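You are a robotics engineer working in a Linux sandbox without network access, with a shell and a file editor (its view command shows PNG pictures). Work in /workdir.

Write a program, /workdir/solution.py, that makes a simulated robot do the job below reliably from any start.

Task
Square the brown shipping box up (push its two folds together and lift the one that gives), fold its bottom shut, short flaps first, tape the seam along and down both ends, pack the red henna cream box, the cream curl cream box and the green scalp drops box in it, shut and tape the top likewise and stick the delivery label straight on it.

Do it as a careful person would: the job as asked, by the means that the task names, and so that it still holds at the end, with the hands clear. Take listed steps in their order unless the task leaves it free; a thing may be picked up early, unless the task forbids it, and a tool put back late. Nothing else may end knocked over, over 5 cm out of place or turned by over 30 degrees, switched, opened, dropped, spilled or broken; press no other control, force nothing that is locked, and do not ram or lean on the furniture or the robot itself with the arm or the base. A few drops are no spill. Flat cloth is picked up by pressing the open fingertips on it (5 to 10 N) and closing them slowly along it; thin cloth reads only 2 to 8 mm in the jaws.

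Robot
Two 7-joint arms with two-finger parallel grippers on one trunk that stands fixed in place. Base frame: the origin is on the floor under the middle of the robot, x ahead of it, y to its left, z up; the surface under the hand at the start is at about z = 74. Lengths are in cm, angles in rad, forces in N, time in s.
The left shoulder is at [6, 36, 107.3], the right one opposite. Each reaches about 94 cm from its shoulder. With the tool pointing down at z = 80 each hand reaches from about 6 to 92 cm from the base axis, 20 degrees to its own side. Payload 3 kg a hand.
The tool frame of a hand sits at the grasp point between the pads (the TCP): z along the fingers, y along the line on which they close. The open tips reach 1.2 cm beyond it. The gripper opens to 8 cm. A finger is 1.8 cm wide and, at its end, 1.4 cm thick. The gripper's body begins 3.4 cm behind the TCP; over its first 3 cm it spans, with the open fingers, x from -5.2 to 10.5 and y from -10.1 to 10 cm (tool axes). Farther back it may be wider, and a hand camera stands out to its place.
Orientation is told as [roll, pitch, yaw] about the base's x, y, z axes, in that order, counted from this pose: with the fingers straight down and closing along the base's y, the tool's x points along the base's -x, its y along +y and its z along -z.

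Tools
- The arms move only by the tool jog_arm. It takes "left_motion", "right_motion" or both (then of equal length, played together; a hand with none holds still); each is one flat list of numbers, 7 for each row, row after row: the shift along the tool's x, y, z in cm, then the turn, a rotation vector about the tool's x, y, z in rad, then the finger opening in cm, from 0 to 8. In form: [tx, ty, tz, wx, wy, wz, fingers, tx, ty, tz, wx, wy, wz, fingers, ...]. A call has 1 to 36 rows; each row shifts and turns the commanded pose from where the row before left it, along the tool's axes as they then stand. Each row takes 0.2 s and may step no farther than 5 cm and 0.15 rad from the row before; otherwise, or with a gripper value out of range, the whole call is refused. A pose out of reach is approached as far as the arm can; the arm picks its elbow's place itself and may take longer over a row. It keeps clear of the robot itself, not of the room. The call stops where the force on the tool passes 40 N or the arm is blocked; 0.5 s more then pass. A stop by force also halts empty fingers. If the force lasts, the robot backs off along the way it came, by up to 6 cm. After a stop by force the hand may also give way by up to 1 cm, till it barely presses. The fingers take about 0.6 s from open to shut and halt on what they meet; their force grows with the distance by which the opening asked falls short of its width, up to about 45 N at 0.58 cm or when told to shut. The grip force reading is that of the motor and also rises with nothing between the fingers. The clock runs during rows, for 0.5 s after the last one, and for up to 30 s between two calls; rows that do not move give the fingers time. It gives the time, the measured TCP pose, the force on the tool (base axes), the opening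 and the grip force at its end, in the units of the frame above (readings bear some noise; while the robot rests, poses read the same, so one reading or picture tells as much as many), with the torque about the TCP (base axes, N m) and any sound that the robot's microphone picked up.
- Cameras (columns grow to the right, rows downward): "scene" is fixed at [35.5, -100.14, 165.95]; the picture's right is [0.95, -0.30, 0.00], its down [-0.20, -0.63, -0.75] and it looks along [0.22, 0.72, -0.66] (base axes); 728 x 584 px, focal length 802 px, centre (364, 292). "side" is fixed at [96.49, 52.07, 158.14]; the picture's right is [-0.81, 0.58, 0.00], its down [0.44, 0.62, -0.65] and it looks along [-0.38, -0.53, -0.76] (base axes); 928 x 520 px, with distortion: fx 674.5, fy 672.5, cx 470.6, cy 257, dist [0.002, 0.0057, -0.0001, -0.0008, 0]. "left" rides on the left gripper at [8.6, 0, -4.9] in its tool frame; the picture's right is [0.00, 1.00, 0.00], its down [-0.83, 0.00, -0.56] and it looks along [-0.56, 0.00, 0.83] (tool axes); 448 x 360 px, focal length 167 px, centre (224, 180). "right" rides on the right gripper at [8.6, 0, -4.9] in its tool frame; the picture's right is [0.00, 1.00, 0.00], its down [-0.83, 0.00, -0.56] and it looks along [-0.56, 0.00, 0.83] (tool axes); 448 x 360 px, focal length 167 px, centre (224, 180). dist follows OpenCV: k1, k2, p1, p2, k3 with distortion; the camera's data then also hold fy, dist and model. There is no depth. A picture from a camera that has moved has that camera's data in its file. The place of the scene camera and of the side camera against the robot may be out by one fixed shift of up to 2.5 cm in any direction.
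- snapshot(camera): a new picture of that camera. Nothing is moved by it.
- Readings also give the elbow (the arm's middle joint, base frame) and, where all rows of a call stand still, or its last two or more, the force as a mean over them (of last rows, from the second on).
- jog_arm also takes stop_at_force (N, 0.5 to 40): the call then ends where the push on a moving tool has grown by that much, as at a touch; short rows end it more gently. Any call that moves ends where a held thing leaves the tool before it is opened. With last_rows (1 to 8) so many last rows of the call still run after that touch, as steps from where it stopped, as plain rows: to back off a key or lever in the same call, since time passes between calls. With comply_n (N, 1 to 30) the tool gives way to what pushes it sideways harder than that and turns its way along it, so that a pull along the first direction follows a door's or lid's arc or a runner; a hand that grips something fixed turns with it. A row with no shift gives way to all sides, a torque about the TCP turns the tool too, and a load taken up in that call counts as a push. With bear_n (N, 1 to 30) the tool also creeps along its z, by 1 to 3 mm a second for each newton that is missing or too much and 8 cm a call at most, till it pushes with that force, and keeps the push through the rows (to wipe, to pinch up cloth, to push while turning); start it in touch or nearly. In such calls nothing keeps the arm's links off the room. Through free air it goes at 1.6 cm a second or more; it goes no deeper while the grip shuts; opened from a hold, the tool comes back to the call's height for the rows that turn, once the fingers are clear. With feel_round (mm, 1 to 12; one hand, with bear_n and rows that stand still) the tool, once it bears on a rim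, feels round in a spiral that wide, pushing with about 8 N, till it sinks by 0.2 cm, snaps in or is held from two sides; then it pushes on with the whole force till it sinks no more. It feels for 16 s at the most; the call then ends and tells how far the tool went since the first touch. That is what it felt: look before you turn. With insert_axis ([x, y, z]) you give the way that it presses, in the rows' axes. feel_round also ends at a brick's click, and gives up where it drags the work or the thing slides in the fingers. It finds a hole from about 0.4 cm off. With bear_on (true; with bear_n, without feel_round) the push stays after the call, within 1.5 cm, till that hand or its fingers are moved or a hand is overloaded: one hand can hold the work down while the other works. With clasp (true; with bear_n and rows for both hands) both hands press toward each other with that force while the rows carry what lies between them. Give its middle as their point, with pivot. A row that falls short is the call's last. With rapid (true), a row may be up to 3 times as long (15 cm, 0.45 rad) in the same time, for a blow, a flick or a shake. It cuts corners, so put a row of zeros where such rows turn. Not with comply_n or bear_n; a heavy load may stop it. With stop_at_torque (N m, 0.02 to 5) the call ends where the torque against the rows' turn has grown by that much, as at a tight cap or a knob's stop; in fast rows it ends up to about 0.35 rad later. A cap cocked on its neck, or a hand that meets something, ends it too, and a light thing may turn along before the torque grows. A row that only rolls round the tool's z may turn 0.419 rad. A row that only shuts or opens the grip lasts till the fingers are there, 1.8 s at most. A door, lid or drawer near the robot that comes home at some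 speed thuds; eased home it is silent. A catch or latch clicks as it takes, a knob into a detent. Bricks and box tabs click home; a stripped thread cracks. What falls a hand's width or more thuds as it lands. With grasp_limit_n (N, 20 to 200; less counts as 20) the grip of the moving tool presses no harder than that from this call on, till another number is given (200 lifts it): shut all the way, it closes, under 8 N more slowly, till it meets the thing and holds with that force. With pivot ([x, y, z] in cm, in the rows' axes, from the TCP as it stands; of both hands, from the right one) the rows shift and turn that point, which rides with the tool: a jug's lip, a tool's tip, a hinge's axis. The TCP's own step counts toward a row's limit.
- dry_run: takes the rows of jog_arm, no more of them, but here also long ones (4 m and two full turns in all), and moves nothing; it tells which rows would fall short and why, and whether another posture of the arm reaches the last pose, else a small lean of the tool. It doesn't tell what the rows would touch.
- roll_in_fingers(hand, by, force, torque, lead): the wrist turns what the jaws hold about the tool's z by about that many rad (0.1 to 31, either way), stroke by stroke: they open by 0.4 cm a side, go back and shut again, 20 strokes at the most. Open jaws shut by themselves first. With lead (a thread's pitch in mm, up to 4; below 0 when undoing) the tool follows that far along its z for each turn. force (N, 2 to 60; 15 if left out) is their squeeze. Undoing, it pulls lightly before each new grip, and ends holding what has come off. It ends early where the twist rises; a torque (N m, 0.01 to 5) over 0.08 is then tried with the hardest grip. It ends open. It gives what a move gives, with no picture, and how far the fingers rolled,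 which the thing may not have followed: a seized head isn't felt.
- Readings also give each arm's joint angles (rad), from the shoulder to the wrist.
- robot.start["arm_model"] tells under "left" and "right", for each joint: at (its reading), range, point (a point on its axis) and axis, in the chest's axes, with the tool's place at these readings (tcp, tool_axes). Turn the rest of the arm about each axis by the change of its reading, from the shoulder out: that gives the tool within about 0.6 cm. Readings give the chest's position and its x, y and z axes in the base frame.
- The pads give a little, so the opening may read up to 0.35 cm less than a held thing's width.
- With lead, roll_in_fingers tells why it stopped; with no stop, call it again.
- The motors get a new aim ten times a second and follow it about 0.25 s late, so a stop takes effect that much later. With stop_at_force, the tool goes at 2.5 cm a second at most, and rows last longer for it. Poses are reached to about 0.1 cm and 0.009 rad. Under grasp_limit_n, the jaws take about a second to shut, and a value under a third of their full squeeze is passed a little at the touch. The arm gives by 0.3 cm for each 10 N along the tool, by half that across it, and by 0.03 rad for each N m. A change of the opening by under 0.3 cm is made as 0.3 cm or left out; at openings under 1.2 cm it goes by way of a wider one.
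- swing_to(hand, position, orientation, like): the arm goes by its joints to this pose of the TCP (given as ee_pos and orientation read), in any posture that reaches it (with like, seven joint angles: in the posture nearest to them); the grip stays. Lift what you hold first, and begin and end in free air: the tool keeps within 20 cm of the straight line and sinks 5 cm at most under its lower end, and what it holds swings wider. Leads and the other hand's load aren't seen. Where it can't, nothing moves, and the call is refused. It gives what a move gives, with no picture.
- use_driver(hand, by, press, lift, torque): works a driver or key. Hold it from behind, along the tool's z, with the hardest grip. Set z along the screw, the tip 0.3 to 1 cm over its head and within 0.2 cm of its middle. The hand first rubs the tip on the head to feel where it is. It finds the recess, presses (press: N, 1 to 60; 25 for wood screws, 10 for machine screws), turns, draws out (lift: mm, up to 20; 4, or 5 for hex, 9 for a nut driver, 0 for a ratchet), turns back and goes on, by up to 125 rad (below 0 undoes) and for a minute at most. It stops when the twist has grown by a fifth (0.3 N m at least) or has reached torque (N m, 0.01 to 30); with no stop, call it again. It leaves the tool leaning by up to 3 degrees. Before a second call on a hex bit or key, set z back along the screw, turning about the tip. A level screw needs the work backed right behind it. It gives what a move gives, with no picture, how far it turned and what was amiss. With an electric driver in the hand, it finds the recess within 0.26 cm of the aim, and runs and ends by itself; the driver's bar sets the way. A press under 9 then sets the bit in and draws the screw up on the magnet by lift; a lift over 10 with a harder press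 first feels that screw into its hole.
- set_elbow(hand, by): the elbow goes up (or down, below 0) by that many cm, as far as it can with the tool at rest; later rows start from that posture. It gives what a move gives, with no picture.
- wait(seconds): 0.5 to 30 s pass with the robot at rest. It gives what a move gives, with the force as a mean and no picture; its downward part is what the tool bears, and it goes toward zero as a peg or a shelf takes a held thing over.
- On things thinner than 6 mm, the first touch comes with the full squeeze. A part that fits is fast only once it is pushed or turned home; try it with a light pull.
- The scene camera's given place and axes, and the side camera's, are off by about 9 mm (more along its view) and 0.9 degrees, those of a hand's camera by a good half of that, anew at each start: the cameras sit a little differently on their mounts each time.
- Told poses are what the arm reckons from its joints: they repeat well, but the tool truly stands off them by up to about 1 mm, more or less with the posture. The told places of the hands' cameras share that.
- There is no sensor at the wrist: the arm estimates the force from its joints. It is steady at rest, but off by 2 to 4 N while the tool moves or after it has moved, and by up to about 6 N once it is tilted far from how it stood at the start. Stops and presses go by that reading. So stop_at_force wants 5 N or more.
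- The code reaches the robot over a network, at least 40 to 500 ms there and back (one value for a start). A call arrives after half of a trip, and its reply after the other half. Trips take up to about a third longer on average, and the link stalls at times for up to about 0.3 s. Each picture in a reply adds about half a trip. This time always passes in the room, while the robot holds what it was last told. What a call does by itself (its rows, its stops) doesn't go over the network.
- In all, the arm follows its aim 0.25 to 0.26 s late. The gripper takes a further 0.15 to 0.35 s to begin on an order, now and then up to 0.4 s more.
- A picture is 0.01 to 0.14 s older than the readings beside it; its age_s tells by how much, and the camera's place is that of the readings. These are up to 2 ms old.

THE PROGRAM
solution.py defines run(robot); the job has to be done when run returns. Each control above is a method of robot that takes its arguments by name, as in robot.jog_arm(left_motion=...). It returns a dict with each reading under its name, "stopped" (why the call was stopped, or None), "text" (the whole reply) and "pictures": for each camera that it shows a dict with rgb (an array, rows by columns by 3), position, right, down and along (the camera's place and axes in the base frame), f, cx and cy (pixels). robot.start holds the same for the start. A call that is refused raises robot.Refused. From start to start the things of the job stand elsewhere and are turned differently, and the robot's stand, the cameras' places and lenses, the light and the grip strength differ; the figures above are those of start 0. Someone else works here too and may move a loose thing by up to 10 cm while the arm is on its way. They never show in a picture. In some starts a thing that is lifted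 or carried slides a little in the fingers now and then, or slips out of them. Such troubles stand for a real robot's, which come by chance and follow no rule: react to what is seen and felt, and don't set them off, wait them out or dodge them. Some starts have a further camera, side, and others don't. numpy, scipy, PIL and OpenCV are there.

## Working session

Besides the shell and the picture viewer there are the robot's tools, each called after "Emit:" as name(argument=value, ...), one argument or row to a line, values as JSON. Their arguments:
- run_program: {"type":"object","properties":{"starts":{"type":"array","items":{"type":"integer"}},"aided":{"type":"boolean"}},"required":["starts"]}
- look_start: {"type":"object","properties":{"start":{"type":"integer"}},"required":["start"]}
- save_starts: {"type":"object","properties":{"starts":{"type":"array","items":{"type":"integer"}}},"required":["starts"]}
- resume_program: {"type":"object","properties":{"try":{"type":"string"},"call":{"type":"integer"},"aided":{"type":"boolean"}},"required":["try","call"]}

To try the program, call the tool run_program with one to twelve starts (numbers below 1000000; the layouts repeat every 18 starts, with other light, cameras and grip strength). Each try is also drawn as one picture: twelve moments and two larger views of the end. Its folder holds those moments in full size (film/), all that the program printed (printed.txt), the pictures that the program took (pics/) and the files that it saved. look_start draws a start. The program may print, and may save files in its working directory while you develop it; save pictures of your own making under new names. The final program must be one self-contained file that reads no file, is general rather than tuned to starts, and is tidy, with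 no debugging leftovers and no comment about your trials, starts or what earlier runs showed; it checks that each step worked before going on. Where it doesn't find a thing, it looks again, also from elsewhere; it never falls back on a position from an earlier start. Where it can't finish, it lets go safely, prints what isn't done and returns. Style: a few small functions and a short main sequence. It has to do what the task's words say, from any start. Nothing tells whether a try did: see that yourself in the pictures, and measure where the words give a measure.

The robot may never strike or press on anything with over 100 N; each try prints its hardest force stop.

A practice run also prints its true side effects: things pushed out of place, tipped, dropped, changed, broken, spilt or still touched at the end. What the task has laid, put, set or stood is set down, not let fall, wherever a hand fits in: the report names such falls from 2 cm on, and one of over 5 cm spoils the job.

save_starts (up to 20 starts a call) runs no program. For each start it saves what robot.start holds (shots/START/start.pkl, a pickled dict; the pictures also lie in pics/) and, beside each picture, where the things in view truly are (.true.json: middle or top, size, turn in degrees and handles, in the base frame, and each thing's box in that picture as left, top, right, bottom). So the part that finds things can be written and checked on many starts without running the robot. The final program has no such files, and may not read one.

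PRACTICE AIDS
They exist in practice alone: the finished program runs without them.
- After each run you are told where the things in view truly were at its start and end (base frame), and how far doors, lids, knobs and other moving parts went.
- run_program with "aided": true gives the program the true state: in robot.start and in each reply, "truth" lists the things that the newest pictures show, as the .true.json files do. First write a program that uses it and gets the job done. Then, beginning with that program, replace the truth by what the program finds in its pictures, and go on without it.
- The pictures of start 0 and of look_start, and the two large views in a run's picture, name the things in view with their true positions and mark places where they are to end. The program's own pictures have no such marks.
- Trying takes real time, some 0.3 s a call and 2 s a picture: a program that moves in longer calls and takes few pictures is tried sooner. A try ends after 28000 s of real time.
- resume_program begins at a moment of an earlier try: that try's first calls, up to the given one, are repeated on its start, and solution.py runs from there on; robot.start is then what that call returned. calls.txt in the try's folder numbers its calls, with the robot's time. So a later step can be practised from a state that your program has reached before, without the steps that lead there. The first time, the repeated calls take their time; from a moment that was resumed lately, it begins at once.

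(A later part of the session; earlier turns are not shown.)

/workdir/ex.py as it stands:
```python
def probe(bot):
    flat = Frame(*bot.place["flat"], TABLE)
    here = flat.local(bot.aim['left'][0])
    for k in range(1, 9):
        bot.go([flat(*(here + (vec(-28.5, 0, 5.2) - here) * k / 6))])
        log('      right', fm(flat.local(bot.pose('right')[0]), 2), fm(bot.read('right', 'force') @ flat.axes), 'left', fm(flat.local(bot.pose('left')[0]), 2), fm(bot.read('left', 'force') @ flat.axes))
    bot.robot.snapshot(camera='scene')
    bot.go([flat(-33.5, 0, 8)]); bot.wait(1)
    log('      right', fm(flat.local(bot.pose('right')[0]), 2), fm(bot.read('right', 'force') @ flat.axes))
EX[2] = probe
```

```bash
cd /workdir && wc -l src/*.py && cat build.sh
```

```text
   96 src/a_base.py
  110 src/b_motion.py
  259 src/c_vision.py
  185 src/d_plan.py
  312 src/e_steps.py
  376 src/f_box.py
   56 src/g_main.py
 1394 total
#!/bin/bash
# build.sh -> final solution ; build.sh "dict(...)" [ex.py] -> with dev harness (and an experiment)
cd /workdir; cat src/*.py > solution.py; rm -rf st/v[0-9]*
if [ -n "$1" ]; then python3 - "$1" <<'Q'
import sys
open('/workdir/solution.py','a').write(open('/workdir/dev.py').read().replace('%CFG%',sys.argv[1]))
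Q
fi
[ -n "$2" ] && cat $2 >> solution.py
cd /tmp && python3 -c "exec(open('/workdir/solution.py').read())" && wc -l /workdir/solution.py
```

```bash
cd /workdir && cat src/e_steps.py
```

```text
# ---------------------------------------------------------------- finding things

SURVEY = [((48, 25, 108, 0), (48, -48, 108, 0)), ((54, 12, 101, 80), (60, -30, 101, -80)), ((62, 3, 106, 0), (62, -40, 106, 0)),
          ((60, 12, 100, -90), (60, -42, 100, 90)), ((56, 8, 98, -170), (58, -33, 98, 170))]


def tour(bot, lift):
    """Pictures of the table from a round of poses, as (hand, picture)."""
    pictures = []
    for poses in SURVEY:
        bot.go(*[bot.above(hand, vec(x, y, z + lift), yaw, 8) for hand, (x, y, z, yaw) in zip(HANDS, poses)], step=4.5)
        pictures += [(hand, bot.picture(hand)) for hand in HANDS]
    return pictures


def locate(views, name, near=None, enough=.55):
    """Of the places that look like a thing, the one where its shape fits best. Gives the fit's quality and the pose."""
    fits = []
    for pose in search(views, *PATTERNS[name], near):
        (pose,), (quality,) = fit(views, [MODELS[name]], [orient_flat(views, pose) if name == "flat" else pose], WIDE)
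        fits.append((quality, pose))
        if quality >= enough:
            break
    return max(fits, key=lambda result: result[0])


def survey(bot):
    """Finds everything on the table, calibrates the hand cameras on it and chooses where to work."""
    pictures = tour(bot, 4 * bot.attempt)
    bot.colour = {hand: table_colour([picture for side, picture in pictures if side == hand]) for hand in HANDS}
    views = [View(hand, picture, bot.colour[hand], bot.mount[hand]) for hand, picture in pictures]
    models = [MODELS[name] for name in THINGS]
    poses, qualities = fit(views, models, [locate(views, name, enough=0)[1] for name in THINGS], calibrate=True)
    if qualities.min() < .55:
        poses, qualities = fit(views, models, [locate(views, name)[1] for name in THINGS], calibrate=True)
    if qualities.min() < .4:
        raise Trouble("not everything on the table was recognised")
    bot.place = dict(zip(THINGS, poses))
    map_room(bot, views)
    bot.work, bot.taping = choose_work_place(bot), choose_taping_place(bot)


def find(bot, name, views):
    """Updates the place of a thing from new views. Tells by how much it has shifted."""
    before = bot.place[name]
    (pose,), (quality,) = fit(views, [MODELS[name]], [before])
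    if quality < .55:
        quality, pose = max((quality, pose), locate(views, name, before), key=lambda result: result[0])
    if quality < {"label": .8, "gun": .5}.get(name, .35):
        raise Trouble(f"the {name} is not where it was")
    bot.place[name] = pose
    return norm(pose[:2] - before[:2]) + abs(wrap(pose[2] - before[2], 0, 180)) / 10


def look_around(bot):
    return [View(hand, picture, bot.colour[hand], bot.mount[hand]) for hand, picture in tour(bot, 6)]


def find_again(bot, names):
    """Looks for things all over the table."""
    views = look_around(bot)
    for name in names:
        bot.place[name] = locate(views, name)[1]
        find(bot, name, views)


def watch(bot, centre, height):
    """Views of a place from both sides."""
    def watching(hand):
        position, yaw = vec(centre[0] - 3, centre[1] + 21.5 * SIDE[hand], height), -83 * SIDE[hand]
        return [bot.above(hand, position, yaw)[0], (position, rz(yaw) @ ry(-22) @ down(), 8)]

    bot.go(*[[bot.raised(hand, height - 4)] for hand in HANDS])
    bot.go(*map(watching, HANDS))
    return bot.look(*HANDS)


def find_box(bot, rims=None):
    """Measures the box, trying the heights of its rim that are possible. Gives the views."""
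    pose, rims = bot.place["box"], rims or [bot.rim]
    for lift in (0, 5):
        views = watch(bot, pose, (rims[-1] or ON_FLAPS) + 18.5 + lift)
        trials = [(rim, np.r_[pose[:6], angle, angle] if rim else np.r_[pose[:3], angle, pose[4:]])
                  for rim in rims for angle in ((0, 50, 90) if rim else (12, 40, 65, 87))]
        quality, pose, rim = max(((*fit_box(views, *trial), trial[0]) for trial in trials), key=lambda result: result[0])
        if quality > .45:
            bot.place["box"], bot.rim = pose, rim
            return views
        pose = np.r_[pose[:2], bot.place["box"][2:]]
    raise Trouble("the box was not recognised")


def close_in(bot, name, stance, heights):
    """Comes down over a thing by stages and looks at each, starting anew if the thing has been moved.

    stance gives (position, yaw, gap) for each hand that is to work on the thing.
    """
    for _ in range(5):
        bot.go(**{hand: [bot.raised(hand, position[2] + heights[0])] for hand, (position, _, _) in stance().items()})
        for height in heights:
            routes = {hand: bot.above(hand, position + (0, 0, height), *rest) for hand, (position, *rest) in stance().items()}
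            bot.go(**routes)
            if find(bot, name, bot.look(*routes)) > 1.5:
                break
        else:
            return {hand: (position, down(yaw), gap) for hand, (position, yaw, gap) in stance().items()}
    raise Trouble(f"the {name} does not stay in its place")


# ---------------------------------------------------------------- making room

def slide(bot, hand, name, plan, spot, gap, force, heights, turn=None):
    """Presses the fingertips on a spot of a thing and slides it through the poses that plan gives.

    turn is the hand's yaw against the thing's; unless it is given, the fingertips stand along the thing.
    """
    def pressing(pose, turn):
        return Frame(*pose, TABLE).world(spot) + (0, 0, 1.7), pose[2] + turn, gap

    middle = plan()[:, 2].mean()
    turn = wrap(middle + 90, WRIST[hand], 180) - middle if turn is None else turn
    over = close_in(bot, name, lambda: {hand: pressing(bot.place[name], turn)}, heights)[hand]
    bot.go(**{hand: [over]}, step=2)
    bot.go(**{hand: [(over[0] - (0, 0, 1.3), None, None)]}, step=.06, stop_at_force=5)
    path = plan()
    bot.go(**{hand: [grip(gap)] * 4}, bear_n=force)
    height = bot.aim[hand][0][2]
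    route = [(vec(*position[:2], height), down(yaw), gap) for position, yaw, _ in (pressing(pose, turn) for pose in path)]
    bot.go(**{hand: route}, step=1.5, turn=5, bear_n=force)
    bot.place[name] = path[-1]
    bot.go(**{hand: [bot.raised(hand, height + heights[0])]})
    bot.take_pose(hand)
    find(bot, name, bot.look(hand))


def holding_carton(name, pose, depth):
    """Where the left hand holds a carton at a pose, with its grasp point at a depth under the top."""
    return Frame(*pose, TABLE).world((GRIP_OFFSET, 0, CARTONS[name][2] - depth)), pose[2], CARTONS[name][1] + 1.7


def pick(bot, name, depth):
    """Takes a carton with the left hand and lifts it."""
    (_, width, height), bot.depth = CARTONS[name], depth
    bot.go(right=bot.above("right", HOME["right"], 0))
    for _ in range(3):
        if not choose_grasp(bot, name)[1]:
            slide(bot, "left", name, lambda: choose_nudge(bot, name), (0, 0, height), 4, 6, (14, 7))
        yaw = choose_grasp(bot, name)[0][2]
        grasp = close_in(bot, name, lambda: {"left": holding_carton(
            name, turned(bot.place[name], wrap(bot.place[name][2], yaw, 180)), depth)}, (16, 7.5))["left"]
        if choose_grasp(bot, name)[1]:
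            break
    bot.go([(grasp[0] + (0, 0, depth + 2), *grasp[1:])], step=2.5)
    if bot.go([grasp], stop_at_force=7):
        raise Trouble(f"the fingers did not pass the {name} carton")
    bot.go([grip(0)] * 3, grasp_limit_n=20)
    if not height - .6 < bot.read("left", "finger_gap") < width + .6:       # it may have fallen on its side
        raise Trouble(f"the {name} carton was not gripped")
    bot.holding = name
    bot.go([bot.raised("left", TABLE + 14)], step=2.5)


def release(bot, hand, gap):
    bot.holding = None
    bot.go(**{hand: [grip(gap)] * 3})


def set_aside(bot, name):
    """Sets the carton in the hand down where it is out of the way."""
    pose = choose_parking(bot, name, bot.zone)
    position, yaw, gap = holding_carton(name, pose, bot.depth)
    bot.go([bot.raised("left", bot.rim + 15 if bot.rim else TABLE + (12 if "flat" in bot.place else 23))], step=2.5)
    bot.go(bot.above("left", vec(*position[:2], bot.aim["left"][0][2]), yaw) + [(position + (0, 0, 2.5), None, None)], step=3)
    bot.go([(position, None, None)], stop_at_force=6)
    release(bot, "left", gap)
    bot.place[name] = pose
    bot.go([bot.raised("left", TABLE + 18)])
    find(bot, name, bot.look("left"))


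def clear_zone(bot):
    """Sets the cartons that lie in the work zone aside."""
    for _ in range(6):
        in_way = [name for name in CARTONS if crowding(clearance(bot.zone), bot.place[name], carton_print(name), .7)]
        if not in_way:
            return
        name = max(in_way, key=lambda name: bot.place[name][1] + 99 * choose_grasp(bot, name)[1])
        pick(bot, name, .9)
        set_aside(bot, name)
    raise Trouble("the cartons could not be set aside")


def make_room(bot):
    """Clears the way and slides the flat box to where it can be squared up."""
    if bot.attempt:
        find_again(bot, ["flat", *CARTONS])
    for _ in range(4):
        path = choose_flat_path(bot)
        there = norm((path[-1] - path[0]) * (1, 1, .3)) < 1.8
        bot.zone = work_zone(bot, path[:1] if there else path)
        clear_zone(bot)
        if there:
            return
        bot.go(bot.above("left", HOME["left"], 0))
        slide(bot, "right", "flat", lambda: choose_flat_path(bot), (3, 0, 1.4), 8, 12, (24, 14))
    raise Trouble("the flat box could not be brought into place")


# ---------------------------------------------------------------- squaring up

PUSHES = [(0, 1.15), (8, 1.1), (14, .7), (20, .4), (30, .2), (40, .1), *[(angle, 0) for angle in range(50, 91, 10)]]


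def lying(bot):
    """The frame of the box on its side, as that of the flat box, and how far it stands open."""
    if "flat" in bot.place:
        return Frame(*bot.place["flat"], TABLE), 0
    *pose, skew = bot.place["box"][:4]
    return Frame(*Frame(*pose).world((8.5 - WALL * sin(skew), 0, 0))[:2], pose[2], TABLE), 90 - skew


def bend_flap(bot, flat):
    """While the right hand holds the box open, the end of the left hand's body bends a short flap in."""
    def bending(angle, back=0.):
        return flat.tip(vec(-21.5 - back, -5.7, 3.5) + rz(angle) @ (0, -6.5, 0), down(90 + 1.25 * angle), (0, -10.1, 0))

    # Leaning a little past square, with the right hand's body settled on its edge, the box stays open without the left hand.
    bot.go(right=[flat(3.3, 0, 14.2), flat(3.3, 0, 13.4)], step=.4)
    bot.go(right=[grip(5)] * 5, bear_n=20, bear_on=True)
    bot.go(right=[flat(4.1, 0, 13.4), grip(5)], step=.1, bear_n=22, bear_on=True)
    bot.go([flat(-27.8, 0, 4.5)], step=.12)
    bot.go([flat(-28.5, 0, 5.2), flat(-33.5, 0, 8), flat(-34, -12.4, 8, down(90), 0), flat(-33.5, -12.2, 5.5)])
    if bot.go([bending(0, 1.5)], stop_at_force=12):
        raise Trouble("something lies beside the flap")
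    bot.go([bending(0)])
    bot.go([bending(angle) for angle in range(10, 61, 10)] + [grip(0)] * 5, step=.7)
    bot.go([bending(30, 1), bending(0, 2)], step=1.5)
    bot.go([flat(-34, -12, 27)], [flat(5.5, 0, 16.5), flat(10, 0, 27)], step=2)
    bot.take_pose("right")


def square_up(bot):
    """Pushes the folds together, lifts the one that gives, and bends a short flap in to keep the box open."""
    def pushing(side, angle, push, height=0):
        """As the box opens, the body of the left hand takes over from its fingers, and rises to keep the wrist clear."""
        rise, sunk = max(angle - 50, 0) / 20, 0 if was_flat else 1.2
        x, z = ((-20.5 + push - max(.8, 5.2 - ((5 + rise) * cos(angle) - .3) / max(sin(angle), .1)), 1.5 + rise) if side > 0 else
                (4.35 + 17 * cos(angle) - push, max(1.5, .9 + 17 * sin(angle) - max(rise / 2, sunk))))
        return lying(bot)[0](x, 0, z + height, down(90 - 90 * side), 5)

    if bot.attempt:
        flat = lying(bot)[0]
        bot.zone |= covered((*flat.origin[:2], flat.yaw), SQUARING_FINGERS)
        find_again(bot, CARTONS)
        clear_zone(bot)
    was_flat = "flat" in bot.place
    if was_flat:
        close_in(bot, "flat", lambda: {hand: (pushing(SIDE[hand], 0, -1.2)[0], bot.place["flat"][2] + 90 - 90 * SIDE[hand], 5)
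                                       for hand in HANDS}, (24, 16))
    else:
        find_box(bot)
        bot.both(pushing, [(lying(bot)[1], -3, 22)])
    flat, opened = lying(bot)
    bot.both(pushing, [(opened, -2, 6)], step=2)
    if bot.both(pushing, [(opened, -1.5)], stop_at_force=10):
        raise Trouble("something lies beside the box")
    bot.place.pop("flat", None)
    bot.place["box"] = vec(*flat.world((-8.5 + WALL * cos(opened), 0, 0))[:2], flat.yaw, 90 - opened, 0, 0, 0, 0)
    try:
        bot.both(pushing, [(opened, np.interp(opened, *zip(*PUSHES)))], step=.5)
        bot.both(pushing, [step for step in PUSHES if step[0] > opened], step=.8)
        bot.place["box"] = vec(*flat.world((-8.5, 0, 0))[:2], flat.yaw, 12, 26, 0, 0, 0)
        bend_flap(bot, flat)
    except Trouble:
        bot.go(right=[flat(23, 0, 17)])     # lets the box sink back in its place
        raise
    find_box(bot)
    if bot.place["box"][3] > 24:
        raise Trouble("the box did not stay open")


def stand_up(bot):
    """Takes the open box by a bottom flap and stands it on its top flaps."""
    def carrying(centre, yaw, height, pitch):
        return Frame(*centre, yaw, TABLE + height)(*rx(-pitch) @ vec(0, -11.55, rise), rx(90 - pitch) @ down())

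    if bot.attempt:
        find_box(bot, (None, ON_FLAPS))
        if bot.rim:
            return
        if bot.place["box"][3] > 24:
            square_up(bot)
    middle, yaw, rise = bot.place["box"][:2], bot.place["box"][2], WALL * cos(bot.place["box"][3])
    top = Frame(*middle, yaw, TABLE + 2 * rise + .3)
    bot.go(bot.above("left", top.world((-13, -15.5, 17)), yaw, 6), bot.above("right", HOME["right"], 0))
    bot.go([top(-14, -13.5, 12, rx(60) @ down()), top(-14, -16, 0, rx(90) @ down()), top(0, -16, 0)])
    bot.go([top(0, -11.55, 0)], step=2)
    bot.go([grip(0)] * 3, grasp_limit_n=200)
    if not .1 < bot.read("left", "finger_gap") < .7:
        release(bot, "left", 6)
        raise Trouble("the flap was not gripped")
    bot.holding = "box"
    upright = bot.work[:2] + ((rz(FOLD_YAW) - rz(yaw)) @ (0, rise, 0))[:2]
    bot.go([carrying(middle, yaw, 14.5, 12), carrying(.7 * middle + .3 * upright, yaw, 21, 45), carrying(upright, yaw, 22, 90),
            carrying(bot.work[:2], FOLD_YAW, 22, 90), carrying(bot.work[:2], FOLD_YAW, 16.5, 90)], step=2.5, turn=7)
    bot.go([carrying(bot.work[:2], FOLD_YAW, 13.4, 90)], stop_at_force=7)
    release(bot, "left", 3)
    bot.go([bot.raised("left", TABLE + 38)])
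    bot.place["box"][:3], bot.rim = turned(bot.work, FOLD_YAW), ON_FLAPS
    find_box(bot)
```

```bash
cd /workdir && cat src/a_base.py src/b_motion.py src/g_main.py
```

```text
"""Squares up a shipping box, tapes its bottom, packs three cartons, tapes its top and labels it.

Lengths are in cm, angles in degrees, forces in N. Things are found with the two hand cameras.
"""
import itertools
import re
from contextlib import suppress

import cv2
import numpy as np
from numpy.linalg import norm
from scipy.ndimage import distance_transform_edt, map_coordinates
from scipy.optimize import least_squares
from scipy.spatial.transform import Rotation

HANDS = ("left", "right")
SIDE = {"left": 1, "right": -1}
SHOULDER = {"left": (6, 36), "right": (6, -36)}
HOME = {"left": np.array([48., 25, 108]), "right": np.array([48., -48, 108])}
WRIST = {"left": -75, "right": 53}      # the middle of the range of yaws with the fingers down
TABLE = 74.0
END, WALL = 12.2, 8.68                  # from the middle of the box to its end walls and long walls
UPRIGHT, ON_FLAPS = 84.25, 92.65        # the height of the box's rim
CARTONS = {"green": (11.0, 3.8, 3.6), "cream": (13.0, 4.6, 3.8), "red": (14.0, 5.2, 3.6)}
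THINGS = (*CARTONS, "flat", "label", "gun")


class Trouble(Exception):
    """A step did not work."""


# ---------------------------------------------------------------- geometry

def vec(*values):
    return np.array(values, float)


def sin(angle):
    return np.sin(np.radians(angle))


def cos(angle):
    return np.cos(np.radians(angle))


def rot(rotvec):
    return Rotation.from_rotvec(rotvec).as_matrix()


def spin(before, after):
    return Rotation.from_matrix(before.T @ after).as_rotvec()


def rx(angle):
    return rot([np.radians(angle), 0, 0])


def ry(angle):
    return rot([0, np.radians(angle), 0])


def rz(angle):
    return rot([0, 0, np.radians(angle)])


def down(yaw=0):
    """Tool axes with the fingers down. At yaw 0 they close along y and the camera looks toward +x."""
    return rz(yaw) @ np.diag([-1., 1, -1])


def wrap(angle, around=0, period=360):
    return (angle - around + period / 2) % period - period / 2 + around


def block(xs, ys, zs):
    return np.array(list(itertools.product(xs, ys, zs)), float)


class Frame:
    """A level frame. Calling it turns a tool pose given in it into a waypoint."""

    def __init__(self, x, y, yaw, z=0.):
        self.origin, self.yaw, self.axes = vec(x, y, z), yaw, rz(yaw)

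    def __call__(self, x, y, z, axes=None, gap=None):
        return self.world(vec(x, y, z)), None if axes is None else self.axes @ axes, gap

    def tip(self, point, axes, part, gap=None):
        """The waypoint that brings a part of the tool to a point."""
        return self(*(vec(*point) - axes @ vec(*part)), axes, gap)

    def world(self, points):
        return self.origin + np.asarray(points) @ self.axes.T

    def local(self, points):
        return (np.asarray(points) - self.origin) @ self.axes


# ---------------------------------------------------------------- moving and looking

def grip(gap):
    return None, None, gap


def interpolate(aims, routes, step, turn):
    """Cuts routes that are played together into poses at most step cm and turn degrees apart."""
    poses = []
    for waypoints in itertools.zip_longest(*routes.values(), fillvalue=grip(None)):
        ends = {hand: [old if new is None else new for old, new in zip(aims[hand], waypoint)]
                for hand, waypoint in zip(routes, waypoints)}
        moves = {hand: (ends[hand][0] - aims[hand][0], spin(aims[hand][1], ends[hand][1])) for hand in routes}
        count = int(max(max(norm(shift) / step, np.degrees(norm(twist)) / turn) for shift, twist in moves.values()) + .999) or 1
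        poses += [{hand: (aims[hand][0] + t * shift, aims[hand][1] @ rot(t * twist), ends[hand][2])
                   for hand, (shift, twist) in moves.items()} for t in np.arange(1, count + 1) / count]
        aims = ends
    return poses


class Bot:
    """The robot, and what it has learnt of the room. A waypoint is (position, axes, gap); None keeps a value."""

    def __init__(self, robot):
        self.robot, self.reply = robot, robot.start
        self.aim = {hand: (*self.pose(hand), 8.) for hand in HANDS}
        self.holding, self.attempt, self.gun_astray = None, 0, False
        self.colour, self.mount = {}, {hand: np.zeros(6) for hand in HANDS}
        self.place, self.rim, self.depth = {}, None, 0
        self.work = self.taping = self.zone = self.table = self.room = self.bare = None

    def read(self, hand, what):
        return np.array(self.reply[f"{hand}_{what}"], float)

    def pose(self, hand):
        return self.read(hand, "ee_pos"), Rotation.from_euler("xyz", self.read(hand, "orientation")).as_matrix() @ down()

    def take_pose(self, *hands):
        """Goes on from where the hands are, after the robot has changed their aim by itself."""
        for hand in hands:
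            self.aim[hand] = (*self.pose(hand), self.aim[hand][2])

    def go(self, left=(), right=(), step=None, turn=8.5, **options):
        """Moves through the waypoints. Tells whether a touch (stop_at_force) ended the move."""
        step = step or (.35 if "stop_at_force" in options else 4)
        routes = {hand: route for hand, route in zip(HANDS, (left, right)) if route}
        poses = interpolate(self.aim, routes, step, turn)
        while poses:
            rows = {hand + "_motion": [] for hand in routes}
            for pose in poses[:36]:
                for hand, (position, axes, gap) in pose.items():
                    before, turned, _ = self.aim[hand]
                    rows[hand + "_motion"] += map(float, (*(position - before) @ turned, *spin(turned, axes), gap))
                self.aim.update(pose)
            self.reply = self.robot.jog_arm(**rows, **options)
            stop, text = self.reply["stopped"] or "", self.reply["text"]
            missed = max(norm(self.pose(hand)[0] - self.aim[hand][0]) for hand in routes)
            self.take_pose(*(HANDS if stop else routes if "out of reach" in text else ()))
            if "held thing" in stop and not self.holding:
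                poses = poses[min(int(re.search(r"row (\d+)", text).group(1)), len(poses)) - 1:]
            elif "held thing" in stop:
                lost, self.holding = self.holding, None
                raise Trouble(f"the {lost} slipped out of the hand")
            elif stop and ("stop_at_force" not in options or "its limit" in stop):
                raise Trouble(stop)
            elif stop:
                return True
            elif "out of reach" in text and missed > 2:
                raise Trouble("a pose is out of reach")
            else:
                poses = poses[36:]
            poses = interpolate(self.aim, {hand: [pose[hand] for pose in poses] for hand in routes}, step + .3, turn + .05)
        return False

    def both(self, waypoint, values, **options):
        """Moves the hands as a pair: waypoint takes the hand's side and one of the values."""
        return self.go(*[[waypoint(SIDE[hand], *value) for value in values] for hand in HANDS], **options)

    def above(self, hand, position, yaw, gap=None):
        """A route to a pose with the fingers down, or as near as the arm reaches, that turns the wrist within its range."""
        (here, axes, _), out = self.aim[hand], vec(*position[:2] - SHOULDER[hand], 0)
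        position = position - out * max(1 - (8 + np.sqrt(71.9 ** 2 - (position[2] - 86.3) ** 2)) / norm(out), 0)
        now = wrap(np.degrees(np.arctan2(-axes[1, 0], -axes[0, 0])), WRIST[hand])
        return [((here + position) / 2, down((now + yaw) / 2), gap), (position, down(yaw), gap)]

    def raised(self, hand, height):
        return vec(*self.aim[hand][0][:2], max(height, self.aim[hand][0][2])), None, None

    def swing(self, hand, position, axes, like):
        orientation = Rotation.from_matrix(axes @ down()).as_euler("xyz")
        self.reply = self.robot.swing_to(hand=hand, position=position.tolist(), orientation=orientation.tolist(), like=like)
        self.take_pose(hand)
        if self.reply["stopped"]:
            raise Trouble(self.reply["stopped"])

    def home(self, *hands):
        for hand in hands:
            self.swing(hand, HOME[hand], down(), [.2, 0, 0, 2.2, 0, .9, .1])

    def wait(self, seconds):
        self.reply = self.robot.wait(seconds=seconds)

    def picture(self, hand):
        position, axes = self.pose(hand)
        return {**self.robot.snapshot(camera=hand)["pictures"][hand], "fingertips": position + axes @ (1, 0, 1.2)}

    def look(self, *hands):
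        return [View(hand, self.picture(hand), self.colour[hand], self.mount[hand]) for hand in hands]


# ---------------------------------------------------------------- the job

def let_go(bot):
    """Sets down what is held and takes the hands clear."""
    if bot.holding in CARTONS:
        set_aside(bot, bot.holding)
    elif bot.holding == "gun":
        with suppress(Trouble):
            bot.go([bot.raised("left", bot.rim + 16)], [(bot.aim["right"][0] + (0, 0, 9), None, None)], step=2)
        bot.home(*HANDS)
        put_gun_back(bot)
    elif bot.holding == "label":
        lay_label(bot)
    elif bot.holding == "box":
        bot.go([(bot.aim["left"][0] - (0, 0, 12), None, None)], stop_at_force=7)
        release(bot, "left", 6)
    bot.holding = None
    with suppress(Trouble):
        bot.go(*[[grip(min(bot.read(hand, "finger_gap") + 1.2, 8))] * 3 for hand in HANDS])
    with suppress(Trouble):
        bot.go(*[[(position - 5 * axes[:, 2], None, None)] for position, axes, _ in bot.aim.values()], step=1.5)
    with suppress(Trouble):
        bot.go(*[[bot.raised(hand, TABLE + 34), grip(8)] for hand in HANDS], step=3)
    bot.home(*HANDS)


def attempt(bot, step):
    """Tries a step up to five times, letting go after each failure. Tells whether it worked."""
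    for bot.attempt in range(5):
        for action in (step, let_go, let_go):
            try:
                action(bot)
                if action is step:
                    return True
                break
            except (Trouble, bot.robot.Refused) as trouble:
                print("trouble:", trouble)
    return False


STEPS = [("finding the things", survey), ("making room", make_room), ("squaring up", square_up), ("standing the box", stand_up),
         ("folding the bottom", fold_flaps), ("taping the bottom", tape), ("turning the box over", turn_over),
         *[(f"packing the {name} carton", lambda bot, name=name: pack_carton(bot, name)) for name in SLOTS],
         ("folding the top", fold_flaps), ("taping the top", tape), ("the label", stick_label),
         ("putting the tape gun back", restore_gun)]


def run(robot):
    bot = Bot(robot)
    for number, (_, step) in enumerate(STEPS):
        if not attempt(bot, step):
            print("Not done:", ", ".join(name for name, _ in STEPS[number:]))
            return
    attempt(bot, let_go)
```

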